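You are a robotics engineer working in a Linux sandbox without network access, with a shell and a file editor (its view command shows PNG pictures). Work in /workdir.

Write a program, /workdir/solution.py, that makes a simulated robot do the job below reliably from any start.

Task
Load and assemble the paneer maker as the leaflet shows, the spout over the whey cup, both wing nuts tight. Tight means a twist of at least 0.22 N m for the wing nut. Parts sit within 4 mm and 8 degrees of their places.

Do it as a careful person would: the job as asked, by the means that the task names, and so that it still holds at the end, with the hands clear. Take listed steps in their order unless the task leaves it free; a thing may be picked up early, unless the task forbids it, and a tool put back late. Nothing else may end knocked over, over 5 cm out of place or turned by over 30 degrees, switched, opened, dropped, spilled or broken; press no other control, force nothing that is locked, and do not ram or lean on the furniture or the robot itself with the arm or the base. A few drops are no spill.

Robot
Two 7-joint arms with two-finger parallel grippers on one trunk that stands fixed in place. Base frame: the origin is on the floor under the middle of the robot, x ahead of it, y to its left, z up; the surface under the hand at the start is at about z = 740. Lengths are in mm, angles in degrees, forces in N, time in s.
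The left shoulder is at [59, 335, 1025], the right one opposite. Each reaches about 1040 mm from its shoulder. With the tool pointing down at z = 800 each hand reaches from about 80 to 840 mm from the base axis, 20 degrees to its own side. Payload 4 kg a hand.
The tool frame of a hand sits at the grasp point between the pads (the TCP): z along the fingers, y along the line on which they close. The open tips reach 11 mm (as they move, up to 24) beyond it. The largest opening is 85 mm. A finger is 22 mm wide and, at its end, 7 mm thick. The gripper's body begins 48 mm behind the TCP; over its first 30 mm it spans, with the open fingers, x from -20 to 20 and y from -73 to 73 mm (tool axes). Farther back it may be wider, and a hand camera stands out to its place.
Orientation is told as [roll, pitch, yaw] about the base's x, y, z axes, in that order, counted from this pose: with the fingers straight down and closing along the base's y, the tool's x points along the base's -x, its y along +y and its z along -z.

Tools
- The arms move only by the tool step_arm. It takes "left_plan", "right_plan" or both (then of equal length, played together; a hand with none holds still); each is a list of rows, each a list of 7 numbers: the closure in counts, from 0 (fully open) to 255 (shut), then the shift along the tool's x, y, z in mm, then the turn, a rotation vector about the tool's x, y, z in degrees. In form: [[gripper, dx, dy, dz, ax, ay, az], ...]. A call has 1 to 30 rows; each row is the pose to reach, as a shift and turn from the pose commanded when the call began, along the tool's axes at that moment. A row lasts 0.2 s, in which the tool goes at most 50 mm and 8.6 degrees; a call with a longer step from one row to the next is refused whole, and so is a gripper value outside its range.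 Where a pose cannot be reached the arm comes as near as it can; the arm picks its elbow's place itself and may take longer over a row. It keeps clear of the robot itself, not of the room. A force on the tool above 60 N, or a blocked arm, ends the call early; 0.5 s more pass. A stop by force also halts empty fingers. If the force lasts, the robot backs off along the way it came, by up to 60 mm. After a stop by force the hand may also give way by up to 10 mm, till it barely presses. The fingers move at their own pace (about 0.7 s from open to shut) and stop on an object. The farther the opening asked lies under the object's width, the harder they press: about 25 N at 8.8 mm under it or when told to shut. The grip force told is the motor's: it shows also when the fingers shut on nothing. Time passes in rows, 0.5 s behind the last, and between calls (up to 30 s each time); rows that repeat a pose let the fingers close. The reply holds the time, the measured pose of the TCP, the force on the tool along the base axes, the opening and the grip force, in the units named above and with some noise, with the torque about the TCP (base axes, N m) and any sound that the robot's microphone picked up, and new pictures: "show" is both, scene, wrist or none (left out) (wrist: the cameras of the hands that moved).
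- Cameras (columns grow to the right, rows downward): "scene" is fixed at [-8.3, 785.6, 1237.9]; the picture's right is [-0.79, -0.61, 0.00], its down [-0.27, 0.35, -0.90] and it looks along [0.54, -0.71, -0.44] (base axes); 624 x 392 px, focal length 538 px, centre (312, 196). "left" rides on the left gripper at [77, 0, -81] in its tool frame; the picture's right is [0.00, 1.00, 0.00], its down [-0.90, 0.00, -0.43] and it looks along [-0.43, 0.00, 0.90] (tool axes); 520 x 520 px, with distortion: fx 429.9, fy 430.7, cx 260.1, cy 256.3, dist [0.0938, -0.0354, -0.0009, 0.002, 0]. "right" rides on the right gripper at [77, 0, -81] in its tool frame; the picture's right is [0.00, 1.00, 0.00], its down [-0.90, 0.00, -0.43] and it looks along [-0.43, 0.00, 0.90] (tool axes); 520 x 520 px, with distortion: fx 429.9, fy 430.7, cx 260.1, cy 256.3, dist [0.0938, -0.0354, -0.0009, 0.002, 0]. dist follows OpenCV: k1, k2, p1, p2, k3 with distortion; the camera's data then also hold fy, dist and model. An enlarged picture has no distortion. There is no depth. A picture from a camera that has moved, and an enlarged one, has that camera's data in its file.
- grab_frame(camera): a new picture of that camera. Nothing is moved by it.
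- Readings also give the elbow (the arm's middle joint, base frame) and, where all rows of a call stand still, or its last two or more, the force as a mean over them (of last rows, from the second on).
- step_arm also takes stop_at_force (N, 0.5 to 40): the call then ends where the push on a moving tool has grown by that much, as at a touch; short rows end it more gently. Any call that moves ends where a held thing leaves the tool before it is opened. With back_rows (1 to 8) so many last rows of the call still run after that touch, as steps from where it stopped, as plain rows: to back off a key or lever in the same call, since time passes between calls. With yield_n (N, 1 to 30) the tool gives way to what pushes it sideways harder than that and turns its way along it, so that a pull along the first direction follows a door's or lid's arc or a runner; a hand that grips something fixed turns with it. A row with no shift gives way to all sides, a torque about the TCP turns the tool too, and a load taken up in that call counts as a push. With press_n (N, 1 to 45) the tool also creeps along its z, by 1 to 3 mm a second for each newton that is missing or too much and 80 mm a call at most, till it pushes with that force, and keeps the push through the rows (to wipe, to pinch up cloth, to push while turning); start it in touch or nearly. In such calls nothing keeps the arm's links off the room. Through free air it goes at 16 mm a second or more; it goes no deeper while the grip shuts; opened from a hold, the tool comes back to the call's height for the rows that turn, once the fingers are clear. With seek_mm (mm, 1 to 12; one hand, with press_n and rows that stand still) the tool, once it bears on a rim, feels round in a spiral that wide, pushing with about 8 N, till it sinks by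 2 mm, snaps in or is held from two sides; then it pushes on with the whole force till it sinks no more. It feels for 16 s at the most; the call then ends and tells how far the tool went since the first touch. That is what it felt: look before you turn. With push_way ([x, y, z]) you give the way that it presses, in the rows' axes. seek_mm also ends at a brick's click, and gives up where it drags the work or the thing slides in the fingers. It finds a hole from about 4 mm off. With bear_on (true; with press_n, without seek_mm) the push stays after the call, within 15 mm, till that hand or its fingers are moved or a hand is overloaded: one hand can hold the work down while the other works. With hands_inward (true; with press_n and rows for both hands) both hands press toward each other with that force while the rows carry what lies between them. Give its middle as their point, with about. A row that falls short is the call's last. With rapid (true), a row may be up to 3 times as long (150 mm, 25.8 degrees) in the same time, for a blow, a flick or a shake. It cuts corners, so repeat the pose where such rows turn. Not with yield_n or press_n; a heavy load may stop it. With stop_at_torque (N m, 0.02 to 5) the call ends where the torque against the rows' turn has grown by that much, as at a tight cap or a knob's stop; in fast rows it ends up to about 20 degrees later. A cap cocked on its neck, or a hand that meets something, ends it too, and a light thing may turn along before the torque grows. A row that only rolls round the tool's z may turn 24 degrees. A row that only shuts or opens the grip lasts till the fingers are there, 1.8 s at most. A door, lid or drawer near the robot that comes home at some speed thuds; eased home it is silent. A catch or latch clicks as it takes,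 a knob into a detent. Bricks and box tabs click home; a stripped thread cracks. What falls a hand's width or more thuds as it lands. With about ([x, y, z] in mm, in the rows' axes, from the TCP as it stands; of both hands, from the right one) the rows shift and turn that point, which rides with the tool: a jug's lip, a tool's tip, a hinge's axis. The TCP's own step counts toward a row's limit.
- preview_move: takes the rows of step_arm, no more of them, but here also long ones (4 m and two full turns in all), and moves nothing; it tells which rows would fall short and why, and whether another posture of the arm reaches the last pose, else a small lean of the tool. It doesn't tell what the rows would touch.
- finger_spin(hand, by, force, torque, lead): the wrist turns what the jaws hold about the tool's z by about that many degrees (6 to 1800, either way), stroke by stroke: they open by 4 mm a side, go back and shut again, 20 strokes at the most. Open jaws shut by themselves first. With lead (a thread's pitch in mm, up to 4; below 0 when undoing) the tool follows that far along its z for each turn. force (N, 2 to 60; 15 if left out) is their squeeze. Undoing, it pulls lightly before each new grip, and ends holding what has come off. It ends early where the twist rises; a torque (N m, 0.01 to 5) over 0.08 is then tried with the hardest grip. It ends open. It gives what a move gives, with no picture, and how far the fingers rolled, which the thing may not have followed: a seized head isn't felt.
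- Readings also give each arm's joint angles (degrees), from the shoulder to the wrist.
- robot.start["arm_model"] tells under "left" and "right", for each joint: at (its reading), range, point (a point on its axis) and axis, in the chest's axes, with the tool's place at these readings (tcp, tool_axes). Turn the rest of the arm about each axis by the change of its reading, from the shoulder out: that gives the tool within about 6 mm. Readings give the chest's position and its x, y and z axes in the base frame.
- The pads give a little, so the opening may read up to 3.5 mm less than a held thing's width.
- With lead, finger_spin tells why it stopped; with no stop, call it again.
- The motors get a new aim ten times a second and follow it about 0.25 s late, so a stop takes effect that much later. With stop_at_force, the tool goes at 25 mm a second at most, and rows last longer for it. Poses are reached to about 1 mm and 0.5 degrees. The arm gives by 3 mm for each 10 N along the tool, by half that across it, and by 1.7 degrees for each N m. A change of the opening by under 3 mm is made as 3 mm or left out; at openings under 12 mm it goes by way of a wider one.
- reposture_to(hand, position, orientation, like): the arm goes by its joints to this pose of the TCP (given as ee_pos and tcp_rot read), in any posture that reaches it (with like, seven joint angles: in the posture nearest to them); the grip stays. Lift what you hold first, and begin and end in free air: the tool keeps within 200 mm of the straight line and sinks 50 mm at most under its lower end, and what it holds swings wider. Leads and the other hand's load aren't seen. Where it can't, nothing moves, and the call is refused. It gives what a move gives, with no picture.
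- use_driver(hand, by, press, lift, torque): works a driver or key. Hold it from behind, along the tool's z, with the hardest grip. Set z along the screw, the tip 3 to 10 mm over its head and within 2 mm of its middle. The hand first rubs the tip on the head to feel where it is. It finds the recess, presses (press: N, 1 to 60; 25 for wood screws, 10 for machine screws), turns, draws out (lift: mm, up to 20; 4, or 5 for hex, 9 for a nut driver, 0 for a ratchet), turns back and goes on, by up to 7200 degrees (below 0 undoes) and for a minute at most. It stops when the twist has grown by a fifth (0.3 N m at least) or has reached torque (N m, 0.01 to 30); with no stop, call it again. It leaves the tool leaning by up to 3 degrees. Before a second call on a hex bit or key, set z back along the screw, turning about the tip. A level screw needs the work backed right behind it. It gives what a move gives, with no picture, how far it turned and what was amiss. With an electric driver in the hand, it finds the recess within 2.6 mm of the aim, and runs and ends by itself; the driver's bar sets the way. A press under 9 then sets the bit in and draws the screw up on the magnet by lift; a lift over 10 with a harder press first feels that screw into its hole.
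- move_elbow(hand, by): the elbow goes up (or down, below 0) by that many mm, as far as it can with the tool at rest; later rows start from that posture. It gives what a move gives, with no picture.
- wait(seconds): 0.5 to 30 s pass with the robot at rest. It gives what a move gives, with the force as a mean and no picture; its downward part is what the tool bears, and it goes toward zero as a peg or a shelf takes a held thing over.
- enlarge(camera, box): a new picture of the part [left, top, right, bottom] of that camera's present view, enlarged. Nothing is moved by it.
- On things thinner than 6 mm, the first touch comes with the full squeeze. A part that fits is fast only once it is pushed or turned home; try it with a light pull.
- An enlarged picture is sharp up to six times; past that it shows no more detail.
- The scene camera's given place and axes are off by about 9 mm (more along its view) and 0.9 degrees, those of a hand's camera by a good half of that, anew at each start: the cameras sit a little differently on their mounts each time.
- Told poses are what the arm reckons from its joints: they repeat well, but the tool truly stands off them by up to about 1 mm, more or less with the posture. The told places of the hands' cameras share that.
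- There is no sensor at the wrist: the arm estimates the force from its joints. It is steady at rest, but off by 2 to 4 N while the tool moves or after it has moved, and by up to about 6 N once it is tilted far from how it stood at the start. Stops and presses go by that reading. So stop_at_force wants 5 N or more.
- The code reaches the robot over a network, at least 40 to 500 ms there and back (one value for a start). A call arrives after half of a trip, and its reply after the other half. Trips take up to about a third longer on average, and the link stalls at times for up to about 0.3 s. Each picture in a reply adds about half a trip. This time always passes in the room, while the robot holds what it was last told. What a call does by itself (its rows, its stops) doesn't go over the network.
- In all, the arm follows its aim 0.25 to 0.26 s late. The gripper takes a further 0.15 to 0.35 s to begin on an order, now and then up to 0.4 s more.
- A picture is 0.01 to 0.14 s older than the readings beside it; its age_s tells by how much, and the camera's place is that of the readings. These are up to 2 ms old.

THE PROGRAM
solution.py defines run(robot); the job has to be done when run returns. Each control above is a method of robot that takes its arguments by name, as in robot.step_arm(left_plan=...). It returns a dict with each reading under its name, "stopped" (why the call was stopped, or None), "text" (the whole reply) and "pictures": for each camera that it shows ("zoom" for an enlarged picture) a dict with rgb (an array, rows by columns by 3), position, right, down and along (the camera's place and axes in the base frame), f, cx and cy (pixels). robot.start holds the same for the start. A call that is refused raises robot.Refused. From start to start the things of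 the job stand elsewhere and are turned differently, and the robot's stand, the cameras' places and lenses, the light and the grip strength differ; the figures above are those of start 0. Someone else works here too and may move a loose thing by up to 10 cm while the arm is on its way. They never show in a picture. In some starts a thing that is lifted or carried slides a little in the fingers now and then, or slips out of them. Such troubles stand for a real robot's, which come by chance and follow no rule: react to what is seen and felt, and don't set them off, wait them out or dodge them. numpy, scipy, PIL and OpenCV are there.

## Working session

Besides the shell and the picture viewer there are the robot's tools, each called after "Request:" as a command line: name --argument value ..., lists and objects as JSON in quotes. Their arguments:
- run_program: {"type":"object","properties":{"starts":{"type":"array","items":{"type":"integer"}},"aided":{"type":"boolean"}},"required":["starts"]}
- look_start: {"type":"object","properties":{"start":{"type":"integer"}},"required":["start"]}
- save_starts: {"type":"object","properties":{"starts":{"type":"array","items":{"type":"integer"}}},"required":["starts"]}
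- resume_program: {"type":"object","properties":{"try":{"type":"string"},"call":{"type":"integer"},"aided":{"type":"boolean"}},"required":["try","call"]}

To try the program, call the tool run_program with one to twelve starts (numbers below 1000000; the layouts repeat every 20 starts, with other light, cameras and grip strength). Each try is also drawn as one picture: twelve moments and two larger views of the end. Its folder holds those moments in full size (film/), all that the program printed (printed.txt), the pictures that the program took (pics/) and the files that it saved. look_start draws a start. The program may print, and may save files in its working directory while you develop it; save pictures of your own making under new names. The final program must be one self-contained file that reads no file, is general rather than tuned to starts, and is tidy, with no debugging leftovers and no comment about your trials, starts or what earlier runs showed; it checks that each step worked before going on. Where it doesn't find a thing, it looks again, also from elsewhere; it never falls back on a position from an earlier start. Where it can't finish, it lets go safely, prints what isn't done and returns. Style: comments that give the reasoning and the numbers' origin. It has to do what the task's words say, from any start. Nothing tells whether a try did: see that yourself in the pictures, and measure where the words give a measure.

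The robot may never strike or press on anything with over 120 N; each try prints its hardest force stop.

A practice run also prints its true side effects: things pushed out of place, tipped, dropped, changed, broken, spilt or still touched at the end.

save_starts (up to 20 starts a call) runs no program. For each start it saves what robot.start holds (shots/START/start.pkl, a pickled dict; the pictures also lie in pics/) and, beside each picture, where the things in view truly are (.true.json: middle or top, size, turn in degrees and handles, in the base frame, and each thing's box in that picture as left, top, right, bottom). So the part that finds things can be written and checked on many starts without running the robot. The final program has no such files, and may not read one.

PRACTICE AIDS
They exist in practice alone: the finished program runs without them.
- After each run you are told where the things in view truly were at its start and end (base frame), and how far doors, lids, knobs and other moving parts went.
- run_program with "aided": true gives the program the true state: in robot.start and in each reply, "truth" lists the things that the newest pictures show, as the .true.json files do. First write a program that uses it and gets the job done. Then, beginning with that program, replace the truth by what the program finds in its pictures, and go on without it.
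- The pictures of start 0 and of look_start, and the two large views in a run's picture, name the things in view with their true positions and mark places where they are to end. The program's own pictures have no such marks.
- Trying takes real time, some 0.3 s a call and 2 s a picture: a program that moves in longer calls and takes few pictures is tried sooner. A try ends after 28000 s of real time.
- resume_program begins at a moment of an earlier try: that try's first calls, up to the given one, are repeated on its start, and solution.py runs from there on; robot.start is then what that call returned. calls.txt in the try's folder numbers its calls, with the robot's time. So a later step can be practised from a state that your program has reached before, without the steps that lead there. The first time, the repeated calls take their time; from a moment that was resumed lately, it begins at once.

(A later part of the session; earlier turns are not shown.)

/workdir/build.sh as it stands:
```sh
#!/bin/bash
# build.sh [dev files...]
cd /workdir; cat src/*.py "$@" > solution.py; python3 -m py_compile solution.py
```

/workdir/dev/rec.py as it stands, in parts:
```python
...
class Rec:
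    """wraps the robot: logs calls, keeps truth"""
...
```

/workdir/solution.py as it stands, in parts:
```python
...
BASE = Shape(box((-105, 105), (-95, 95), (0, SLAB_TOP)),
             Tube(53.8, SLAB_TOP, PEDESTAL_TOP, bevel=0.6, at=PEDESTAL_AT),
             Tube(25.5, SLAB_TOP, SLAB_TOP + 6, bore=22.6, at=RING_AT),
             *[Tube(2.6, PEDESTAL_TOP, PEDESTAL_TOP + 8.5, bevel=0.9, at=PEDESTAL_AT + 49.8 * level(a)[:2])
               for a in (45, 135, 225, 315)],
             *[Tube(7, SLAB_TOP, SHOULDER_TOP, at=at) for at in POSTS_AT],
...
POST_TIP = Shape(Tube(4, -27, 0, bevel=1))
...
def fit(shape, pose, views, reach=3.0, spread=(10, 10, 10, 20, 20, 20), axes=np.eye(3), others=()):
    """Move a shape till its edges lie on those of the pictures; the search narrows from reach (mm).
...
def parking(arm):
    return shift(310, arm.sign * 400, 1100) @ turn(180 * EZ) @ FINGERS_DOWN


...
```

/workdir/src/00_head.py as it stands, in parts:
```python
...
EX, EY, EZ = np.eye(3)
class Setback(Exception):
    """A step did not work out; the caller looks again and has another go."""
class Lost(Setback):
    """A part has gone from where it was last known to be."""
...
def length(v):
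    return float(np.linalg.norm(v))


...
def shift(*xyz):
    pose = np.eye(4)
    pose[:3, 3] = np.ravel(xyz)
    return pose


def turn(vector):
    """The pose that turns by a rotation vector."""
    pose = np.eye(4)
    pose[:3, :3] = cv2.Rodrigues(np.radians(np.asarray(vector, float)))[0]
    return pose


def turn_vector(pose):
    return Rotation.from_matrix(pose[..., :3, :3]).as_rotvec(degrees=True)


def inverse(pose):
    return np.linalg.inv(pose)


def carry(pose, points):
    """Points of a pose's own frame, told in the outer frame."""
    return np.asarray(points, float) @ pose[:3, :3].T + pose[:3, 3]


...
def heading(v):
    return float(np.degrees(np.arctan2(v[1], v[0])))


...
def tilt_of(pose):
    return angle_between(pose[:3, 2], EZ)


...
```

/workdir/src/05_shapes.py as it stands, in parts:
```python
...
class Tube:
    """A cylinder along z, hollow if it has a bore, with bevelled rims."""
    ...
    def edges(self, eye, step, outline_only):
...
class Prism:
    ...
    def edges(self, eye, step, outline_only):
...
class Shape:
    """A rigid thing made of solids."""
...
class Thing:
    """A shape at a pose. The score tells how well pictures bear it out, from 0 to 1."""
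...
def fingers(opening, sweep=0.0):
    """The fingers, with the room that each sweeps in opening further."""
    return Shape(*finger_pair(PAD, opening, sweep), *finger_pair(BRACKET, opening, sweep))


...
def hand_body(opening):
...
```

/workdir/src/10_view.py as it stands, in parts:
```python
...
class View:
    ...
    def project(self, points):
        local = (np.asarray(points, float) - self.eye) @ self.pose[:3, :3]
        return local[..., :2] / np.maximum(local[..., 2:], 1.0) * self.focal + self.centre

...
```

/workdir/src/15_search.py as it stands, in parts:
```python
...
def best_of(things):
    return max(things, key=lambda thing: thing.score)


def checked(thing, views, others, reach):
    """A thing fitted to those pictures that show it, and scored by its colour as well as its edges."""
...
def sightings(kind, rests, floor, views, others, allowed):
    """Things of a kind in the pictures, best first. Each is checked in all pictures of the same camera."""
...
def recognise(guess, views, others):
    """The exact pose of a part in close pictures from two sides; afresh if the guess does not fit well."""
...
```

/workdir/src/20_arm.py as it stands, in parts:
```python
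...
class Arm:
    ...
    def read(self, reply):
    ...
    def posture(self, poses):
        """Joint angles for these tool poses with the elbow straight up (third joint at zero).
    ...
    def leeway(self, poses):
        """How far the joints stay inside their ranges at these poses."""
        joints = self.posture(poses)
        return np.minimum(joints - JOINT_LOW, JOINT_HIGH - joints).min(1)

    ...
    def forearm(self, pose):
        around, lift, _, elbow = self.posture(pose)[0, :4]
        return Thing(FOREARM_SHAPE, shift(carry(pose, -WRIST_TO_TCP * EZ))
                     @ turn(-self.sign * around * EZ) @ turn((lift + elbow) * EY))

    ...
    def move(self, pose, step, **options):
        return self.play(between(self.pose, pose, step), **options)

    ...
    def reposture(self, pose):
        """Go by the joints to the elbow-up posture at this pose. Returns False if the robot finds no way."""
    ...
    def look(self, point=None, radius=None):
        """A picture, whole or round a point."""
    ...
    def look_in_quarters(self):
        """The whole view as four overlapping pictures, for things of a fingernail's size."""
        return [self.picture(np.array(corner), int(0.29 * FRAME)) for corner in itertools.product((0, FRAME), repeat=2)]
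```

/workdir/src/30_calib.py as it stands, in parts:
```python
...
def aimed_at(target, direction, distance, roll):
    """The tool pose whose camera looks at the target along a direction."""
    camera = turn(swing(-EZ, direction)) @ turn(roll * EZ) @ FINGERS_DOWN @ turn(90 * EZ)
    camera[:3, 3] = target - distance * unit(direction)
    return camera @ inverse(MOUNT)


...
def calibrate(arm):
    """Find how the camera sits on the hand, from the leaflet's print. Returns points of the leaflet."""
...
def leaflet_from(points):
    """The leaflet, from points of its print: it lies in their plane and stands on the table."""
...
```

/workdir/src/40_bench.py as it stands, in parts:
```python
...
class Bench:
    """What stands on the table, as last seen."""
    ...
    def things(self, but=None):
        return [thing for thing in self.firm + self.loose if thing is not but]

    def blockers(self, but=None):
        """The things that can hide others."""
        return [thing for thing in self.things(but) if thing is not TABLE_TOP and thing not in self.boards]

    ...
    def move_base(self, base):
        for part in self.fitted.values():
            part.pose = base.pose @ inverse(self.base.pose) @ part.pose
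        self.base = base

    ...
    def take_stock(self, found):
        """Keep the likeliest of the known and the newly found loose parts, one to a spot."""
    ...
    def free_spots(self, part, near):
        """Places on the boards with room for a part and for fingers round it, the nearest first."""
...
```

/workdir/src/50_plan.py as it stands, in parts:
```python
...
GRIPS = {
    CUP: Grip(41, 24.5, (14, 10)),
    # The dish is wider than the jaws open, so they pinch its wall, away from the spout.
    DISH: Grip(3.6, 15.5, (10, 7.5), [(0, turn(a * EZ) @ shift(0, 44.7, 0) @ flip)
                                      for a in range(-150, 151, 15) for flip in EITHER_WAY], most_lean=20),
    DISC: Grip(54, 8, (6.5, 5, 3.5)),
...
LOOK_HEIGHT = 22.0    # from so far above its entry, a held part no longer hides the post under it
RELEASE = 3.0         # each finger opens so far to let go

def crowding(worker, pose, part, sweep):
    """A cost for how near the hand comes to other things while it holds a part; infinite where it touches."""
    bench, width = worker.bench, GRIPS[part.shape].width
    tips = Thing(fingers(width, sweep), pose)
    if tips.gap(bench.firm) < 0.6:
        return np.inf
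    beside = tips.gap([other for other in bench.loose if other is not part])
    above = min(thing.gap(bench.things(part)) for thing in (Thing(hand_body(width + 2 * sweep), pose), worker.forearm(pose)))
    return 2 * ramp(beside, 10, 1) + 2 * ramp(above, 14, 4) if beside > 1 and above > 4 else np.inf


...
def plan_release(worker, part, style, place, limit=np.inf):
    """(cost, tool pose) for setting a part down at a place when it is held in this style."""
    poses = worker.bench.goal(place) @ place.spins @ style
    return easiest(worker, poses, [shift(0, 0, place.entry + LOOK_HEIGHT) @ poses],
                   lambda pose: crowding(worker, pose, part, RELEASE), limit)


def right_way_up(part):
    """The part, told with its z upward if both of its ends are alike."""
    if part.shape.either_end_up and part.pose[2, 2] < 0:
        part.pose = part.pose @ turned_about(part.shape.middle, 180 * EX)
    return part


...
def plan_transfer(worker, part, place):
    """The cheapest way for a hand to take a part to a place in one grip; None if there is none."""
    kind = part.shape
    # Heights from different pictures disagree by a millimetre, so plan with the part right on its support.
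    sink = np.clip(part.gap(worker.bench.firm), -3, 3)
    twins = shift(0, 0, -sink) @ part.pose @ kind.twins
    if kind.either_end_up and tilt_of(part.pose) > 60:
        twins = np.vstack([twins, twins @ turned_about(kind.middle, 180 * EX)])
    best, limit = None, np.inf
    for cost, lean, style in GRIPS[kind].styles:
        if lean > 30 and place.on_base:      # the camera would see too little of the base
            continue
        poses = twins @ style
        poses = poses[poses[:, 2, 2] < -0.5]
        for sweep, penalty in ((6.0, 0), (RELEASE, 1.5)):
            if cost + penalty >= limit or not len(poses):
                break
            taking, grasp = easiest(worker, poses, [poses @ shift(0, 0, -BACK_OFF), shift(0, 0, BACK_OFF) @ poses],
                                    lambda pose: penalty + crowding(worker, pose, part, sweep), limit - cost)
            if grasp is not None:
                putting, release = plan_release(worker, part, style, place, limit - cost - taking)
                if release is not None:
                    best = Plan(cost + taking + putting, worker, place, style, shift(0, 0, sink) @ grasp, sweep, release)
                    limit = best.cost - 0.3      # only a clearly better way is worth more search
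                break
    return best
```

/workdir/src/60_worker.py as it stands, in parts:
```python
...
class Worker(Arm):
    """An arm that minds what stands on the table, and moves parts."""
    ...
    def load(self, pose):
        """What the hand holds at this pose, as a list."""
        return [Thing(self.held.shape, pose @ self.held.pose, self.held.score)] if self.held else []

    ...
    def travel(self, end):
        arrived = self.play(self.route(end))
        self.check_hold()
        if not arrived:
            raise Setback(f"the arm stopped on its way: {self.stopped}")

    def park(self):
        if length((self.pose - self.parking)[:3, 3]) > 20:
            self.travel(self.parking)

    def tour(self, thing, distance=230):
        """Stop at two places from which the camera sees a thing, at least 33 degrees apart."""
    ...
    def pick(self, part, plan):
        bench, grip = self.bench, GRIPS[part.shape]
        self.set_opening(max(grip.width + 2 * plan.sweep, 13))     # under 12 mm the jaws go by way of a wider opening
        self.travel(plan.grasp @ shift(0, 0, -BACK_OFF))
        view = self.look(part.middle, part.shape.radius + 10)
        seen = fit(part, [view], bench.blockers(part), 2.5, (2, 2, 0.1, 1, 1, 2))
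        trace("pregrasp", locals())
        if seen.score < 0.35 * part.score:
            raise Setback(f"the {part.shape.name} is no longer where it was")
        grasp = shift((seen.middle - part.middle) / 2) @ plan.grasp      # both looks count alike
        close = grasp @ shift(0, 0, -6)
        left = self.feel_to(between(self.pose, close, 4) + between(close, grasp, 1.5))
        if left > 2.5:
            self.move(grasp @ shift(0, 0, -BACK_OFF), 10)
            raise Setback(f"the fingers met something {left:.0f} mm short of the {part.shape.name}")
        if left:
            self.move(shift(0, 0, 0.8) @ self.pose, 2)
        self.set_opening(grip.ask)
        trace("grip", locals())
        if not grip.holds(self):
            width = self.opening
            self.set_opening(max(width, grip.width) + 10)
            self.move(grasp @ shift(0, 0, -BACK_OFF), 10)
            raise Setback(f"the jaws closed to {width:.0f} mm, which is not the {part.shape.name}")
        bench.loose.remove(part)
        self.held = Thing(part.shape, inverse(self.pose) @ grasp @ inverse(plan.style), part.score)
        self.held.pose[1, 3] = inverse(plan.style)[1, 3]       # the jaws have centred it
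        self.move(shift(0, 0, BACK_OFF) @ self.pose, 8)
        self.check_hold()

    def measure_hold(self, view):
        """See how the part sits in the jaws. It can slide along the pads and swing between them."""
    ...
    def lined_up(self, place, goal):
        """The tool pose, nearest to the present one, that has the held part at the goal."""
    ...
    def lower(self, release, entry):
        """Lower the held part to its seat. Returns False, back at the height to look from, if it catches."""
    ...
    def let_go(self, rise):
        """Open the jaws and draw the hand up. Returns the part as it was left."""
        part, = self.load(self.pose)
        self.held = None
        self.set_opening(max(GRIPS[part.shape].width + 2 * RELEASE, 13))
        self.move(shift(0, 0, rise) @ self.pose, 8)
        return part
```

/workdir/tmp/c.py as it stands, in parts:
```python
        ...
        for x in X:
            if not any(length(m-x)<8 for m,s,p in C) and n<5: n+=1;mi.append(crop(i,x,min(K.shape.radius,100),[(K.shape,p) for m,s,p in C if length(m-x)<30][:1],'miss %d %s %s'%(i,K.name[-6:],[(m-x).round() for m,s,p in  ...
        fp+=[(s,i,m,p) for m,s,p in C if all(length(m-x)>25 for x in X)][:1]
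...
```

```bash
cd /workdir && cat > src/70_job.py <<'E'


# ---------------------------------------------------------------- the job

ATTEMPTS = 8
SPOT = Shape(Tube(100, 0, 1))      # a patch of the table to look at
# The task allows 4 mm and 8 degrees; the rest is left for the error of measuring.
MOST_OFF, MOST_TURNED = 3.0, 6.5


class Job:
    """The leaflet's steps, done by one arm at a time."""

    def __init__(self, robot):
        self.bench = Bench()
        self.workers = [Worker(robot, side, self.bench) for side in ("left", "right")]
        self.worker = self.workers[0]
        self.base_seen_by = None

    def engage(self, worker):
        if worker is not self.worker:
            self.worker.park()
            self.worker = worker
        return worker

    def nearest_worker(self, point):
        return min(self.workers, key=lambda worker: length((point - worker.shoulder)[:2]) - 80 * (worker is self.worker))

    # -------- finding things

    def set_up(self):
        for worker in self.workers:
            worker.move(shift(0, 0, 1120 - worker.pose[2, 3]) @ worker.pose, 40)
            worker.reposture(worker.parking)
        points, views = [], []
        for worker in self.workers:
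            points.append(calibrate(worker))
            views += self.overview(worker, 0)
        self.bench.leaflet = leaflet_from(np.vstack(points))
        self.bench.base, *self.bench.boards = (self.find_fixture(kind, views) for kind in (BASE, *LAID_OUT))
        for board in self.bench.boards:
            self.survey(board.middle, LAID_OUT[board.shape], spilt=False)

    def overview(self, worker, aside):
        """Pictures straight down on an arm's half of the table, from above all that stands there."""
        poses = [aimed_at(np.array([x + aside, worker.sign * (y - aside), TABLE]), -EZ, 450, 180)
                 for x, y in ((640, 120), (420, 120), (640, 380), (420, 380))]
        views = [worker.look() for pose in poses if worker.reposture(pose)]
        worker.reposture(worker.parking)
        return views

    def find_fixture(self, kind, views):
        """The base or a board in the overview, or else in new ones from other places."""
        def under_eye(places, view):
            away = np.array([np.linalg.norm(places - other.eye, axis=1) for other in views])
            return away[views.index(view)] < away.min(0) + 12

        for aside in (50, -50, 90, None):
            found = sightings(kind, kind.rests, TABLE, views, [self.bench.leaflet], under_eye)
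            trace("fixture", locals())
            if found and found[0].score > SEEN:
                return found[0]
            if aside:
                self.worker.park()
                views = [view for worker in self.workers for view in self.overview(worker, aside)]
        raise Setback(f"the {kind.name} is nowhere to be seen")

    def survey(self, middle, kinds, spilt):
        """Look for parts round a point of the table; if they may have been spilt, in any pose."""
        bench, worker = self.bench, self.engage(self.nearest_worker(middle))
        views = []
        for _ in worker.tour(Thing(SPOT, shift(*middle[:2], TABLE + BOARD_THICKNESS)), 440):
            views += worker.look_in_quarters() if min(kind.radius for kind in kinds) < 25 else [worker.look()]
        for index, board in enumerate(bench.boards):
            if length((board.middle - middle)[:2]) < 100:
                seen = checked(board, views, bench.blockers(), 6)
                bench.boards[index] = seen if seen.score > SEEN else board
        others = [bench.leaflet, bench.base, *bench.fitted.values()]
        found = [part for kind in kinds for part in sightings(
            kind, kind.rests + kind.spills * spilt, TABLE + 6, views, others,
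            lambda places, view: np.abs(places - middle)[:, :2].max(1) < 210)]
        bench.take_stock(found)
        trace("survey", locals())

    def find(self, kind):
        """A loose part of this kind. If none is known, the search widens from where one was last."""
        bench = self.bench
        spots = [doubt.middle for doubt in bench.doubts[::-1] if doubt.shape is kind][:1]
        spots += sorted((thing.middle for thing in (*bench.boards, bench.base)),
                        key=lambda middle: length(middle - self.worker.pose[:3, 3]))
        spots += [board.middle + (0, 150 * np.sign(board.middle[1] - bench.base.middle[1]), 0) for board in bench.boards]
        while not any(part.shape is kind for part in bench.loose):
            if not spots:
                raise Setback(f"no {kind.name} is to be seen")
            self.survey(spots.pop(0), [kind], spilt=True)
        return best_of(part for part in bench.loose if part.shape is kind)

    def examine(self, part):
        """Look closely at a loose part from two sides, and put it on record as seen."""
        bench, worker = self.bench, self.worker
        views = [worker.look(part.middle, part.shape.radius + 18) for _ in worker.tour(part)]
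        seen = right_way_up(recognise(part, views, bench.blockers(part)))
        trace("examine", locals())
        bench.loose.remove(part)
        if seen.score < SEEN:
            raise Lost(f"the {part.shape.name} is not where it seemed to be", part)
        bench.loose.append(seen)
        return seen

    def measure_base(self, views=()):
        """Measure the base with the arm at work. It stands loose, so it may have shifted, a little or far."""
        bench, worker = self.bench, self.worker
        seen = checked(bench.base, views, bench.blockers(bench.base), 6)
        for distance in (300, 440):
            if seen.score > SEEN:
                break
            views = [worker.look() for _ in worker.tour(bench.base, distance)]
            seen = checked(bench.base, views, bench.blockers(bench.base), 10)
            if seen.score <= SEEN:
                seen = best_of([seen, *sightings(BASE, BASE.rests, TABLE, views, [bench.leaflet], lambda places, view: True)])
        trace("base", locals())
        if seen.score <= SEEN:
            raise Setback("the base is nowhere to be seen")
        bench.move_base(seen)
        bench.move_base(checked(seen, views, bench.blockers(seen), 2.5))
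        self.base_seen_by = worker

    # -------- fitting a part

    def plan(self, part, place, workers):
        """The best plan that takes the part to its place, or else to a spot where it can be taken better."""
        def cheapest(thing, target, some):
            plans = [plan_transfer(worker, thing, target) for worker in some]
            return min(filter(None, plans), key=lambda plan: plan.cost + 1.5 * (plan.worker is not self.worker), default=None)

        direct = cheapest(part, place, workers)
        if direct:
            return direct
        goal = self.bench.goal(place)[:3, 3]
        spots = self.bench.free_spots(part, (goal + part.middle + self.nearest_worker(goal).parking[:3, 3]) / 3)
        for spot in spots[:40:4]:
            aside = cheapest(part, spot, workers)
            if aside and cheapest(Thing(part.shape, aside.release @ inverse(aside.style)), place, self.workers):
                return aside
        raise Setback(f"there is no way to take the {part.shape.name}")

    def fetch(self, place):
        """Take up a part for this place. Returns the plan that it was taken by."""
        part = self.find(place.kind)
        worker, workers = self.nearest_worker(part.middle), self.workers
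        while True:
            # The arms' frames differ by a millimetre or two, so each goes by its own pictures.
            if self.engage(worker) is not self.base_seen_by:
                self.measure_base()
            part = self.examine(part)
            plan = self.plan(part, place, workers)
            trace("plan", locals())
            if plan.worker is worker:
                worker.pick(part, plan)
                return plan
            worker, workers = plan.worker, [plan.worker]

    def sight_goal(self, place):
        """With the held part over its place, measure both from where the hand stands, so that the camera's
        errors cancel. Returns the goal, or None if the base is no longer there."""
        bench, worker = self.bench, self.worker
        part, = worker.load(worker.pose)
        tip = Thing(POST_TIP, bench.goal(place) @ shift(0, 0, place.entry))
        middle = (part.middle + tip.middle) / 2 if place.on_post else part.middle
        close = worker.look(middle, part.shape.radius + 8 + length(part.middle - middle) / 2)
        worker.measure_hold(close)
        if not place.on_base:
            return place.pose
        others = bench.blockers(bench.base) + worker.load(worker.pose)
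        if place.on_post:
            view = close
            seen = fit(tip, [close], others, 3, (3, 3, 0.1, 0.01, 0.01, 0.01))
            goal = seen.pose @ shift(0, 0, -place.entry)
        else:
            view = worker.look()
            seen = fit(bench.base, [view], others, 3, (2, 2, 0.1, 0.01, 0.01, 1))
            goal = seen.pose @ place.pose
        trace("goal", locals())
        return goal if seen.score > GLIMPSED else None

    def put(self, place):
        """Set the held part down at a place. Returns it as it was left."""
        worker = self.worker
        # One picture is least sure along the tool's x, so that is where a part that catches is tried first.
        for nudge in ((0, 0), (0, 0), (1.5, 0), (-1.5, 0), (0, 1.5), (0, -1.5), (3, 0), (-3, 0)):
            release = plan_release(worker, worker.held, inverse(worker.held.pose), place)[1]
            if release is None:
                break
            if length((release - worker.pose)[:2, 3]) > 8 or worker.pose[2, 3] < release[2, 3] + place.entry + 10:
                worker.travel(shift(0, 0, place.entry + LOOK_HEIGHT) @ release)
            goal = self.sight_goal(place)
            if goal is None:
                self.measure_base()
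                continue
            aside = turn(heading(worker.pose[:3, 0]) * EZ)[:3, :2] @ nudge
            if worker.lower(shift(aside) @ worker.lined_up(place, goal), place.entry):
                part = worker.let_go(place.entry + LOOK_HEIGHT + 10)
                self.bench.loose.append(part)
                return part
        raise Setback(f"the {place.kind.name} does not go into its place")

    def inspect(self, place, part):
        """See that a part sits at its place, and count it as fitted if so."""
        bench, worker = self.bench, self.worker
        for _ in range(3):
            wide, close = zip(*[(worker.look(), worker.look(part.middle, part.shape.radius + 12)) for _ in worker.tour(part)])
            self.measure_base(wide)
            seen = right_way_up(recognise(part, close, bench.blockers(part)))
            off = inverse(bench.goal(place)) @ seen.pose
            turned = tilt_of(off) if place.spins is ALL_ROUND else np.linalg.norm(turn_vector(off @ place.spins), axis=1).min()
            trace("inspect", locals())
            if seen.score > SEEN and length(off[:3, 3]) < MOST_OFF and turned < MOST_TURNED:
                bench.loose.remove(part)
                bench.fitted[place] = seen
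                return
        raise Setback(f"the {part.shape.name} does not sit right")

    def fit_part(self, place):
        for _ in range(ATTEMPTS):
            try:
                target = place if self.worker.held else self.fetch(place).place
                part = self.put(target)
                if target is place:
                    return self.inspect(place, part)
            except Setback as why:
                print(f"Trying again: {why}.")
                if isinstance(why, Lost):
                    self.bench.doubts.append(why.part)
        raise Setback(f"the {place.kind.name} could not be fitted")

    def do(self):
        self.set_up()
        for place in PLACES:
            trace("step", locals())
            self.fit_part(place)
        trace("step", dict(self=self, place=None))
        self.worker.park()


def run(robot):
    job = Job(robot)
    try:
        job.do()
    except Setback as why:
        print(f"Not finished: {why}.")
E
cat > dev/tr.py <<'E'

# ======== DEV trace
import sys,traceback,os
_R=[None];_n=[0]
def _draw(v,things,text=''):
    im=np.ascontiguousarray(v.rgb[:,:,::-1])
    for t in things:
        P,_=t.shape.edges(carry(inverse(t.pose),v.eye));P=carry(t.pose,P)
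        for u in v.project(P):
            if (abs(u)<3000).all(): cv2.circle(im,tuple((u*16).astype(int)),18,(255,0,255),-1,cv2.LINE_AA,4)
    cv2.putText(im,text,(3,20),0,.7,(0,255,255),2);return im
def _save(name,views,things,text=''):
    cv2.imwrite('d%04d_%s.jpg'%(_R[0].n,name),np.hstack([_draw(v,things,'%d %s %s'%(_R[0].n,name,text)) for v in views]),[1,85])
def _t(t): return '%s s=%.2f %s tilt %.0f'%(getattr(t.shape,'name','tip'),t.score,t.middle.round(1),tilt_of(t.pose))
def _state(j):
    b=j.bench;f=lambda t:(getattr(t.shape,'name','leaflet'),t.pose.tolist(),t.score)
    return dict(cal=[(w.camera_offset.tolist(),w.camera_error.tolist(),w.closure) for w in j.workers],worker=j.workers.index(j.worker),leaflet=f(b.leaflet),base=f(b.base),boards=[f(t) for t in b.boards],loose=[f(t) for t in b.loose],fitted={PLACES.index(p):f(t) for p,t in b.fitted.items()})
def _restore(j,s):
    K={k.name:k for k in PARTS+[BASE,CURD_BOARD,SPRING_BOARD]};K['leaflet']=LEAFLET
    g=lambda x:Thing(K[x[0]],np.array(x[1]),x[2]);b=j.bench
    for w,c in zip(j.workers,s['cal']): w.camera_offset,w.camera_error,w.closure=np.array(c[0]),np.array(c[1]),c[2]
    j.worker=j.workers[s['worker']];b.leaflet=g(s['leaflet']);b.base=g(s['base']);b.boards=[g(x) for x in s['boards']];b.loose=[g(x) for x in s['loose']];b.fitted={PLACES[int(i)]:g(x) for i,x in s['fitted'].items()}
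def trace(what,v):
    R=_R[0]
    if R is None: return
    s=v.get('self');P=lambda *a:print('[%d t%.0f c%.0f]'%(R.n,R.t,time.process_time()),what,*a)
    if what=='fixture': P(*[_t(t) for t in v['found'][:2]])
    elif what=='survey':
        P(v['middle'].round());[print('    ',_t(t),'gap %.1f'%t.gap(s.bench.firm)) for t in s.bench.loose if t.shape in v['kinds']];_save('survey',v['views'],s.bench.loose+s.bench.boards)
    elif what=='examine': t=v['seen'];P(_t(t),'moved',t.middle-v['part'].middle,'gap %.1f'%t.gap(s.bench.firm));_save(what,v['views'],[t],'%.2f'%t.score)
    elif what=='base':
        t=v['seen'];d=inverse(s.bench.base.pose)@t.pose;P(s.worker.side,'s=%.2f'%t.score,t.pose[:3,3],'moved',d[:3,3],'%.2f'%heading(d[:,0]))
        if v['views']:_save(what,v['views'],[t],'%.2f'%t.score)
    elif what=='plan':
        p=v['plan'];P(p.worker.side,'cost %.1f'%p.cost,'direct' if p.place.on_base else 'ASIDE','H',inverse(p.style)[:3,3],'lean %.0f'%(180-tilt_of(p.style)),'tilts %.0f %.0f'%(180-tilt_of(p.grasp),180-tilt_of(p.release)),'sweep',p.sweep)
    elif what=='pregrasp': t=v['seen'];P('s=%.2f'%t.score,t.middle-v['part'].middle,'q',s.joints.round());_save(what,[v['view']],[t],'%.2f'%t.score)
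    elif what=='grip': P('left %.1f'%v['left'],'w',s.opening,'g',s.squeeze,'miss',(s.pose-v['grasp'])[:3,3],'F',s.force)
    elif what=='hold':
        t=v['seen'];T=v['view'].tool;a,b=inverse(T)@v['part'].pose,inverse(T)@t.pose
        P(t.shape.name,'s=%.2f'%t.score,'d',carry(b,t.shape.middle)-carry(a,t.shape.middle),'r',turn_vector(b@inverse(a)));_save(what,[v['view']],[t],'%.2f'%t.score)
    elif what=='goal':
        t=v['seen'];P('s=%.2f'%t.score,'d(tool)',turn(heading(s.worker.pose[:,0])*EZ)[:3,:3].T@(v['goal']-s.bench.goal(v['place']))[:3,3],'q',s.worker.joints.round());_save(what,[v['view']],[t],'%.2f'%t.score)
    elif what=='lower': P('left %.1f'%v['left'],'of',v['entry'],'miss',(s.pose-v['release'])[:3,3],'F',s.force,s.stopped or '')
    elif what=='inspect': t=v['seen'];P(t.shape.name,'s=%.2f'%t.score,'off',v['off'][:3,3],'turned %.1f'%v['turned']);_save(what,v['close'],[t],'%.2f'%t.score)
    elif what=='step':
        i=PLACES.index(v['place']) if v['place'] else len(PLACES);P('=====',i,v['place'] and v['place'].kind.name)
        open('states.txt','a').write(repr((i,R.n,_state(s)))+'\n')
    else: P(v.get('note'))
    if what=='pic': _save(v['name'],v['views'],v['things'])
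_run=run
def _wrap(f):
    def g(robot):
        out=sys.stdout;sys.stdout=open('out.txt','w',buffering=1);_R[0]=Rec(robot)
        try: f(_R[0])
        except Exception: traceback.print_exc(file=sys.stdout)
        sys.stdout=out;L=open('out.txt').read().strip().split('\n');print(sum('Trying again' in l for l in L),'retries;',L[-1][:150])
    return g
run=_wrap(_run)
E
./build.sh dev/rec.py dev/tr.py
```

```text
(no output)
```

```bash
cd /workdir && cat > tmp/plan_off.py <<'E'
exec(open('dev/lib.py').read())
R=pickle.load(open('tmp/cands.pkl','rb'))
class Fake:
    start=pickle.load(open('shots/0/start.pkl','rb'))
def one(i):
    out=[]
    j=Job(Fake);b=j.bench
    c=pickle.load(open(glob.glob(f'tmp/cal_00[678]_start{i}.pkl')[0],'rb'));b.leaflet=leaflet_from(np.vstack([c['left'][1],c['right'][1]]))
    def fx(K):
        p,s=R[i][K.name][0];return Thing(K,shift(*p[:2,3],740)@turn(heading(p[:,0])*EZ),s)
    b.base=fx(BASE);b.boards=[fx(CURD_BOARD),fx(SPRING_BOARD)]
    b.take_stock([right_way_up(Thing(K,p,s)) for K in PARTS for p,s in R[i][K.name] if K in(SPRING,NUT) or min(tilt_of(p),180-tilt_of(p) if K.either_end_up else 180)<(70 if K in(SEAT,WASHER) else 25)])
    for pl in PLACES:
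        ps=[p for p in b.loose if p.shape is pl.kind]
        if ps:
            p=best_of(ps);t=time.time();j.worker=j.nearest_worker(p.middle)
            try:
                P=j.plan(p,pl,j.workers);out.append('%s:%s%s%.1f/%.0fs'%(pl.kind.name.split()[-1][:4],P.worker.side[0].upper(),'' if P.place.on_base else '*',P.cost,time.time()-t))
            except Setback as e: out.append('%s:FAIL(%.0f)/%.0fs'%(pl.kind.name,tilt_of(p.pose),time.time()-t))
            b.loose.remove(p)
        else: out.append('-')
        b.fitted[pl]=Thing(pl.kind,b.goal(pl))
    print(i,*out,flush=True)
import multiprocessing as mp
with mp.get_context('fork').Pool(2) as p: p.map(one,list(map(int,sys.argv[1:])),1)
E
export OMP_NUM_THREADS=1 OPENBLAS_NUM_THREADS=1; timeout 560 python3 tmp/plan_off.py 0 6
```

```text
6 - dish:L0.9/1s drain disc:FAIL(0)/23s curd:R0.6/0s disc:L5.0/0s curd:L3.1/0s hoop:L4.6/1s - press bar:FAIL(2)/1s seat:R2.3/0s seat:R0.6/0s spri:R4.3/0s spri:R0.9/0s wash:R*1.5/3s wash:R0.3/0s nut:R*11.6/0s wing nut:FAIL(85)/1s
0 - dish:L0.8/1s drain disc:FAIL(3)/38s curd:L0.5/2s disc:L0.1/0s curd:L0.8/0s hoop:L0.0/0s foll:L0.1/0s bar:R0.1/0s seat:R1.2/0s seat:R*7.5/1s spri:R1.5/0s spri:R0.9/0s wash:R0.4/0s wash:R0.4/0s nut:R*14.7/0s wing nut:FAIL(89)/1s
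```

```bash
cd /workdir && cat > tmp/e.py <<'E'
exec(open('dev/lib.py').read())
base=Thing(BASE,shift(0,0,740));dish=Thing(DISH,base.pose@PLACES[1].pose)
for c,lean,st in [s for s in GRIPS[DISC].styles if s[1] in(0,)][:6]:
    print(c,lean,st[:3,3])
    for a in range(0,91,15):
        P=base.pose@PLACES[2].pose@turn(a*EZ)@st
        print('  ',a,'%.1f'%Thing(fingers(54,3.),P).gap([dish]),[round(Thing(Shape(s),P).gap([base]),1) for s in hand_body(60).solids])
E
python3 tmp/e.py | head -40
```

```text
0.0 0 [ 0.   0.  21.6]
   0 -0.7 [25.0, 25.0, 25.0, 25.0, 25.0, np.float64(-13.6), np.float64(1.0), np.float64(-1.9), np.float64(14.3)]
   15 -0.7 [25.0, 25.0, 25.0, 25.0, 25.0, np.float64(0.7), np.float64(6.8), np.float64(-1.9), np.float64(11.3)]
   30 -0.7 [25.0, 25.0, 25.0, 25.0, 25.0, np.float64(17.0), 25.0, np.float64(-1.9), np.float64(14.1)]
   45 -0.7 [25.0, 25.0, 25.0, 25.0, 25.0, 25.0, 25.0, np.float64(5.6), 25.0]
   60 -0.7 [np.float64(13.5), np.float64(13.6), np.float64(13.0), 25.0, 25.0, 25.0, 25.0, np.float64(18.3), 25.0]
   75 -0.7 [np.float64(5.3), np.float64(5.3), np.float64(-3.7), 25.0, 25.0, 25.0, 25.0, 25.0, 25.0]
   90 -0.7 [np.float64(8.0), np.float64(8.0), np.float64(-1.0), 25.0, 25.0, 25.0, 25.0, 25.0, 25.0]
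0.5833333333333334 0 [ 7.   0.  21.6]
   0 -1.2 [25.0, 25.0, 25.0, 25.0, np.float64(21.0), np.float64(-13.9), np.float64(8.0), np.float64(-1.9), np.float64(7.3)]
   15 -1.2 [25.0, 25.0, 25.0, 25.0, np.float64(21.3), np.float64(0.8), np.float64(7.3), np.float64(-1.9), np.float64(7.1)]
   30 -1.2 [25.0, 25.0, 25.0, 25.0, np.float64(22.0), np.float64(17.0), 25.0, np.float64(-1.9), np.float64(14.1)]
   45 -1.3 [25.0, np.float64(23.1), np.float64(22.6), 25.0, np.float64(23.2), 25.0, 25.0, np.float64(5.6), 25.0]
   60 -1.5 [np.float64(20.5), np.float64(6.6), np.float64(6.1), 25.0, np.float64(24.7), 25.0, 25.0, np.float64(18.3), 25.0]
   75 -1.6 [np.float64(6.4), np.float64(5.3), np.float64(-3.7), 25.0, 25.0, 25.0, 25.0, 25.0, 25.0]
   90 -1.7 [np.float64(8.0), np.float64(8.0), np.float64(-1.0), 25.0, 25.0, 25.0, 25.0, 25.0, 25.0]
0.5833333333333334 0 [-7.   0.  21.6]
   0 -1.2 [25.0, 25.0, 25.0, 25.0, np.float64(21.0), np.float64(-11.3), np.float64(-6.0), np.float64(-1.9), np.float64(21.3)]
   15 -1.2 [25.0, 25.0, 25.0, 25.0, np.float64(21.3), np.float64(0.7), np.float64(6.7), np.float64(-1.9), np.float64(18.3)]
   30 -1.2 [25.0, 25.0, 25.0, 25.0, np.float64(22.0), np.float64(18.5), 25.0, np.float64(-1.9), np.float64(15.9)]
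   45 -1.4 [np.float64(23.1), 25.0, np.float64(22.6), 25.0, np.float64(23.2), 25.0, 25.0, np.float64(5.6), 25.0]
   60 -1.8 [np.float64(6.5), np.float64(20.6), np.float64(6.0), 25.0, np.float64(24.8), 25.0, 25.0, np.float64(18.4), 25.0]
   75 -1.8 [np.float64(5.3), np.float64(6.3), np.float64(-3.5), 25.0, 25.0, 25.0, 25.0, 25.0, 25.0]
   90 -1.7 [np.float64(8.0), np.float64(8.0), np.float64(-1.0), 25.0, 25.0, 25.0, 25.0, 25.0, 25.0]
0.8 0 [ 0.   0.  23.1]
   0 -0.2 [25.0, 25.0, 25.0, 25.0, 25.0, np.float64(-14.6), np.float64(1.0), np.float64(-0.4), np.float64(14.3)]
   15 -0.2 [25.0, 25.0, 25.0, 25.0, 25.0, np.float64(0.7), np.float64(6.8), np.float64(-0.4), np.float64(11.3)]
   30 -0.3 [25.0, 25.0, 25.0, 25.0, 25.0, np.float64(17.7), 25.0, np.float64(-0.4), np.float64(14.1)]
   45 -0.3 [25.0, 25.0, 25.0, 25.0, 25.0, 25.0, 25.0, np.float64(5.6), 25.0]
   60 -0.6 [np.float64(13.5), np.float64(13.6), np.float64(13.0), 25.0, 25.0, 25.0, 25.0, np.float64(18.3), 25.0]
   75 -0.5 [np.float64(5.3), np.float64(5.3), np.float64(-3.7), 25.0, 25.0, 25.0, 25.0, 25.0, 25.0]
   90 -0.5 [np.float64(8.0), np.float64(8.0), np.float64(-1.0), 25.0, 25.0, 25.0, 25.0, 25.0, 25.0]
1.3833333333333333 0 [ 7.   0.  23.1]
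   0 -1.2 [25.0, 25.0, 25.0, 25.0, np.float64(21.0), np.float64(-15.0), np.float64(8.0), np.float64(-0.4), np.float64(8.6)]
   15 -1.2 [25.0, 25.0, 25.0, 25.0, np.float64(21.3), np.float64(0.8), np.float64(7.3), np.float64(-0.4), np.float64(7.4)]
   30 -1.2 [25.0, 25.0, 25.0, 25.0, np.float64(22.0), np.float64(17.0), 25.0, np.float64(-0.4), np.float64(14.1)]
   45 -1.2 [25.0, np.float64(23.1), np.float64(22.6), 25.0, np.float64(23.2), 25.0, 25.0, np.float64(5.6), 25.0]
   60 -1.3 [np.float64(20.5), np.float64(6.6), np.float64(6.1), 25.0, np.float64(24.7), 25.0, 25.0, np.float64(18.3), 25.0]
   75 -1.4 [np.float64(6.4), np.float64(5.3), np.float64(-3.7), 25.0, 25.0, 25.0, 25.0, 25.0, 25.0]
   90 -1.5 [np.float64(8.0), np.float64(8.0), np.float64(-1.0), 25.0, 25.0, 25.0, 25.0, 25.0, 25.0]
```

```bash
cd /workdir && sed -i 's/^RELEASE = 3.0 /RELEASE = 1.8 /; s/for sweep, penalty in ((6.0, 0), (RELEASE, 1.5)):/for sweep, penalty in ((6.0, 0), (3.0, 1.5)):/; s/if tips.gap(bench.firm) < 0.6:/if tips.gap(bench.firm) < 0.5:/' src/50_plan.py && python3 - <<'E'
s=open('tmp/plan_off.py').read()
s=s.replace("time.time()-t))\n            b.loose","time.time()-t));why(j,p,pl)\n            b.loose")
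s=s.replace("def one(i):",'''def why(j,p,pl):
    if not os.environ.get('WHY'): return
    print('WHY',p.shape.name,p.middle,'z',p.pose[:3,2],'x',p.pose[:3,0],'gap',p.gap(j.bench.firm),'goal',j.bench.goal(pl)[:3,3])
    b=j.bench;W=GRIPS[p.shape].width;sink=np.clip(p.gap(b.firm),-3,3)
    for w in j.workers:
      n=0
      for c,lean,st in GRIPS[p.shape].styles:
        for P in shift(0,0,-sink)@p.pose@p.shape.twins[::max(1,len(p.shape.twins)//4)]@st:
            if P[2,2]<-.5 and w.leeway(P)[0]>-15 and n<14:
                n+=1;print('  ',w.side,'lean',lean,inverse(st)[:3,3],'tilt %.0f'%(180-tilt_of(P)),w.posture(P)[0].round(),'tips %.1f %.1f body %.1f fore %.1f'%(Thing(fingers(W,3.),P).gap(b.firm),Thing(fingers(W,3.),P).gap([t for t in b.loose if t is not p]),Thing(hand_body(W+6),P).gap(b.things(p)),w.forearm(P).gap(b.things(p))),'rel %.1f'%plan_release(w,p,st,pl)[0])
def one(i):''')
open('tmp/plan_off.py','w').write(s)
E
export OMP_NUM_THREADS=1 OPENBLAS_NUM_THREADS=1; WHY=1 timeout 560 python3 tmp/plan_off.py 0 6
```

```text
WHY wing nut [ 331.89 -303.5   756.25] z [-0.72  0.69  0.02] x [-0.69 -0.72 -0.01] gap -1.6392099981235617 goal [541.07  -8.12 944.  ]
   left lean 60 [-11.94   0.    25.33] tilt 29 [ 74.  53.   0.  85.  42.  22. 114.] tips -0.6 25.0 body 23.7 fore 25.0 rel 2.4
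   left lean 60 [11.94 -0.   25.33] tilt 29 [ 74.  53.   0.  85.  42.  22. -66.] tips -0.6 25.0 body 23.7 fore 25.0 rel 2.3
   left lean 60 [-4.94  0.   25.33] tilt 29 [ 73.  53.   0.  84.  40.  23. 116.] tips 2.8 25.0 body 23.7 fore 25.0 rel 2.4
   left lean 60 [ 4.94 -0.   25.33] tilt 29 [ 73.  53.   0.  84.  40.  23. -64.] tips 2.8 25.0 body 23.7 fore 25.0 rel 2.3
   left lean 60 [-14.53   0.    26.83] tilt 29 [ 74.  53.   0.  86.  43.  22. 113.] tips -0.6 25.0 body 22.1 fore 25.0 rel 2.4
   left lean 60 [14.53 -0.   26.83] tilt 29 [ 74.  53.   0.  86.  43.  22. -67.] tips -0.6 25.0 body 22.1 fore 25.0 rel 2.3
   left lean 60 [-7.53  0.   26.83] tilt 29 [ 74.  53.   0.  85.  41.  22. 115.] tips 2.8 25.0 body 25.0 fore 25.0 rel 2.4
   left lean 60 [ 7.53 -0.   26.83] tilt 29 [ 74.  53.   0.  85.  41.  22. -65.] tips 2.8 25.0 body 25.0 fore 25.0 rel 2.3
   left lean 60 [-10.13   0.    28.33] tilt 29 [ 74.  53.   0.  85.  41.  22. 114.] tips 2.9 25.0 body 25.0 fore 25.0 rel 2.4
   left lean 60 [10.13 -0.   28.33] tilt 29 [ 74.  53.   0.  85.  41.  22. -66.] tips 2.9 25.0 body 25.0 fore 25.0 rel 2.3
   left lean 60 [-17.13   0.    28.33] tilt 29 [ 74.  52.   0.  86.  43.  21. 112.] tips -0.5 25.0 body 22.6 fore 25.0 rel 2.4
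   left lean 60 [17.13 -0.   28.33] tilt 29 [ 74.  52.   0.  86.  43.  21. -68.] tips -0.5 25.0 body 22.6 fore 25.0 rel 2.3
   right lean 30 [-2.85 -0.   27.42] tilt 59 [ 73.  65.   0. 144.  84.  51. -35.] tips -1.3 25.0 body -11.1 fore 25.0 rel 0.6
   right lean 30 [ 2.85 -0.   27.42] tilt 59 [ 73.  65.   0. 144.  84.  51. 145.] tips -1.3 25.0 body 9.4 fore 25.0 rel 0.6
   right lean 30 [-9.85 -0.   27.42] tilt 59 [ 73.  66.   0. 143.  83.  50. -35.] tips -4.9 25.0 body -17.0 fore 25.0 rel 0.6
   right lean 30 [ 9.85 -0.   27.42] tilt 59 [ 73.  66.   0. 143.  83.  50. 145.] tips -4.9 25.0 body 4.6 fore 25.0 rel 0.6
   right lean 30 [-4.35 -0.   30.02] tilt 59 [ 73.  64.   0. 144.  83.  50. -34.] tips -1.3 25.0 body -11.0 fore 25.0 rel 0.6
   right lean 30 [ 4.35 -0.   30.02] tilt 59 [ 73.  64.   0. 144.  83.  50. 146.] tips -1.3 25.0 body 7.9 fore 25.0 rel 0.6
   right lean 30 [-11.35  -0.    30.02] tilt 59 [ 74.  65.   0. 143.  82.  50. -34.] tips -4.8 25.0 body -17.0 fore 25.0 rel 0.6
   right lean 30 [11.35 -0.   30.02] tilt 59 [ 74.  65.   0. 143.  82.  50. 146.] tips -4.8 25.0 body 4.7 fore 25.0 rel 0.6
   right lean 30 [-5.85 -0.   32.61] tilt 59 [ 74.  64.   0. 143.  82.  50. -34.] tips -1.2 25.0 body -10.9 fore 25.0 rel 0.6
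   right lean 30 [ 5.85 -0.   32.61] tilt 59 [ 74.  64.   0. 143.  82.  50. 146.] tips -1.2 25.0 body 10.2 fore 25.0 rel 0.6
   right lean 45 [-11.03  -0.    26.51] tilt 44 [ 61.  52.   0. 150. 100.  43. -34.] tips -4.4 25.0 body 13.6 fore 25.0 rel 1.4
   right lean 45 [11.03 -0.   26.51] tilt 44 [ 61.  52.   0. 150. 100.  43. 146.] tips -4.4 25.0 body 13.6 fore 25.0 rel 1.3
   right lean 30 [-12.85  -0.    32.61] tilt 59 [ 75.  65.   0. 143.  81.  50. -34.] tips -4.8 25.0 body -16.9 fore 25.0 rel 0.6
   right lean 30 [12.85 -0.   32.61] tilt 59 [ 75.  65.   0. 143.  81.  50. 146.] tips -4.8 25.0 body 4.8 fore 25.0 rel 0.6
0 - dish:L0.8/1s disc:L2.4/2s curd:L0.5/2s disc:L0.1/0s curd:L0.4/0s hoop:L0.0/0s foll:L0.1/0s bar:R0.1/0s seat:R1.2/0s seat:R*7.5/1s spri:R1.7/1s spri:R1.1/1s wash:R0.4/0s wash:R0.4/0s nut:R*14.7/0s wing nut:FAIL(89)/1s
WHY press bar [ 790.26 -470.29  753.95] z [-0.01  0.03  1.  ] x [ 0.04  1.   -0.03] gap -4.909228442890937 goal [ 684.67 -112.42  878.  ]
   right lean 10 [-0.35  0.   25.3 ] tilt 12 [ -6.  82.   0.   8.  12.  88. -87.] tips -0.7 25.0 body 25.0 fore 25.0 rel 1.2
   right lean 10 [ 0.35  0.   25.3 ] tilt 12 [-6. 82.  0.  8. 12. 88. 93.] tips -0.7 25.0 body 25.0 fore 25.0 rel inf
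   right lean 10 [-7.35  0.   25.3 ] tilt 12 [ -6.  83.   0.   7.  12.  89. -86.] tips 0.7 25.0 body 25.0 fore 25.0 rel 0.8
   right lean 10 [ 7.35  0.   25.3 ] tilt 12 [-6. 83.  0.  7. 12. 89. 94.] tips 0.7 25.0 body 25.0 fore 25.0 rel inf
   right lean 20 [-0.68  0.   25.21] tilt 22 [ -1.  82.   0.  12.  22.  86. -92.] tips -2.5 25.0 body 22.3 fore 25.0 rel inf
   right lean 20 [ 0.68  0.   25.21] tilt 22 [-1. 82.  0. 12. 22. 86. 88.] tips -2.5 25.0 body 22.3 fore 25.0 rel inf
   right lean 10 [-0.87  0.   28.25] tilt 12 [ -6.  82.   0.   8.  12.  88. -87.] tips 2.3 25.0 body 25.0 fore 25.0 rel 0.7
   right lean 10 [ 0.87  0.   28.25] tilt 12 [-6. 82.  0.  8. 12. 88. 93.] tips 2.3 25.0 body 25.0 fore 25.0 rel inf
   right lean 10 [19.35  0.   28.77] tilt 12 [ -4.  81.   0.  10.  12.  87. -88.] tips -1.2 25.0 body 25.0 fore 25.0 rel 0.6
   right lean 10 [-19.35   0.    28.77] tilt 12 [-4. 81.  0. 10. 12. 87. 92.] tips -1.2 25.0 body 25.0 fore 25.0 rel inf
   right lean 20 [-7.68  0.   25.21] tilt 22 [ -2.  82.   0.  12.  22.  86. -92.] tips 0.1 25.0 body 24.9 fore 25.0 rel inf
   right lean 20 [ 7.68  0.   25.21] tilt 22 [-2. 82.  0. 12. 22. 86. 88.] tips 0.1 25.0 body 24.9 fore 25.0 rel inf
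   right lean 10 [12.35  0.   28.77] tilt 12 [ -5.  82.   0.  10.  12.  87. -88.] tips 0.2 25.0 body 25.0 fore 25.0 rel 0.6
   right lean 10 [-12.35   0.    28.77] tilt 12 [-5. 82.  0. 10. 12. 87. 92.] tips 0.2 25.0 body 25.0 fore 25.0 rel inf
WHY wing nut [ 524.3  -501.77  748.41] z [ 0.9  -0.43  0.08] x [0.4  0.88 0.28] gap -0.776180330584145 goal [ 607.82 -134.64  944.  ]
   right lean 45 [-11.03  -0.    26.51] tilt 43 [-27.  80.   0.  30. -11. 111.   8.] tips -10.5 25.0 body 8.1 fore 25.0 rel 1.4
   right lean 45 [11.03 -0.   26.51] tilt 43 [ -27.   80.    0.   30.  -11.  111. -172.] tips -10.5 25.0 body 8.1 fore 25.0 rel 1.3
   right lean 45 [-4.03 -0.   26.51] tilt 43 [-27.  78.   0.  34. -11. 109.   9.] tips -6.2 25.0 body 11.0 fore 25.0 rel 1.4
   right lean 45 [ 4.03 -0.   26.51] tilt 43 [ -27.   78.    0.   34.  -11.  109. -171.] tips -6.2 25.0 body 11.0 fore 25.0 rel 1.3
   right lean 45 [-13.15  -0.    28.63] tilt 43 [-27.  81.   0.  29. -11. 112.   8.] tips -10.3 25.0 body 8.4 fore 25.0 rel 1.4
   right lean 45 [13.15 -0.   28.63] tilt 43 [ -27.   81.    0.   29.  -11.  112. -172.] tips -10.3 25.0 body 8.4 fore 25.0 rel 1.3
   right lean 45 [-6.15 -0.   28.63] tilt 43 [-27.  79.   0.  32. -11. 110.   9.] tips -6.0 25.0 body 12.7 fore 25.0 rel 1.4
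   right lean 45 [ 6.15 -0.   28.63] tilt 43 [ -27.   79.    0.   32.  -11.  110. -171.] tips -6.0 25.0 body 12.7 fore 25.0 rel 1.3
   right lean 45 [-8.27 -0.   30.76] tilt 43 [-27.  80.   0.  30. -11. 111.   8.] tips -5.7 25.0 body 12.9 fore 25.0 rel 1.4
   right lean 45 [ 8.27 -0.   30.76] tilt 43 [ -27.   80.    0.   30.  -11.  111. -172.] tips -5.7 25.0 body 12.9 fore 25.0 rel 1.3
   right lean 45 [-15.27  -0.    30.76] tilt 43 [-27.  82.   0.  27. -11. 113.   8.] tips -10.0 25.0 body 8.6 fore 25.0 rel 1.4
   right lean 45 [15.27 -0.   30.76] tilt 43 [ -27.   82.    0.   27.  -11.  113. -172.] tips -10.0 25.0 body 8.6 fore 25.0 rel 1.3
   right lean 60 [-11.94   0.    25.33] tilt 29 [-29.  64.   0.  60. -13.  83.  12.] tips -6.7 25.0 body 15.3 fore 25.0 rel 2.4
   right lean 60 [11.94 -0.   25.33] tilt 29 [ -29.   64.    0.   60.  -13.   83. -168.] tips -6.7 25.0 body 15.3 fore 25.0 rel 2.3
6 - dish:L0.9/1s disc:R2.4/2s curd:R0.6/0s disc:L4.7/0s curd:L3.1/0s hoop:L4.6/1s - press bar:FAIL(2)/1s seat:R2.6/0s seat:R0.6/0s spri:R4.5/0s spri:R1.1/0s wash:R*1.5/3s wash:R0.3/0s nut:R*11.6/0s wing nut:FAIL(85)/1s
```

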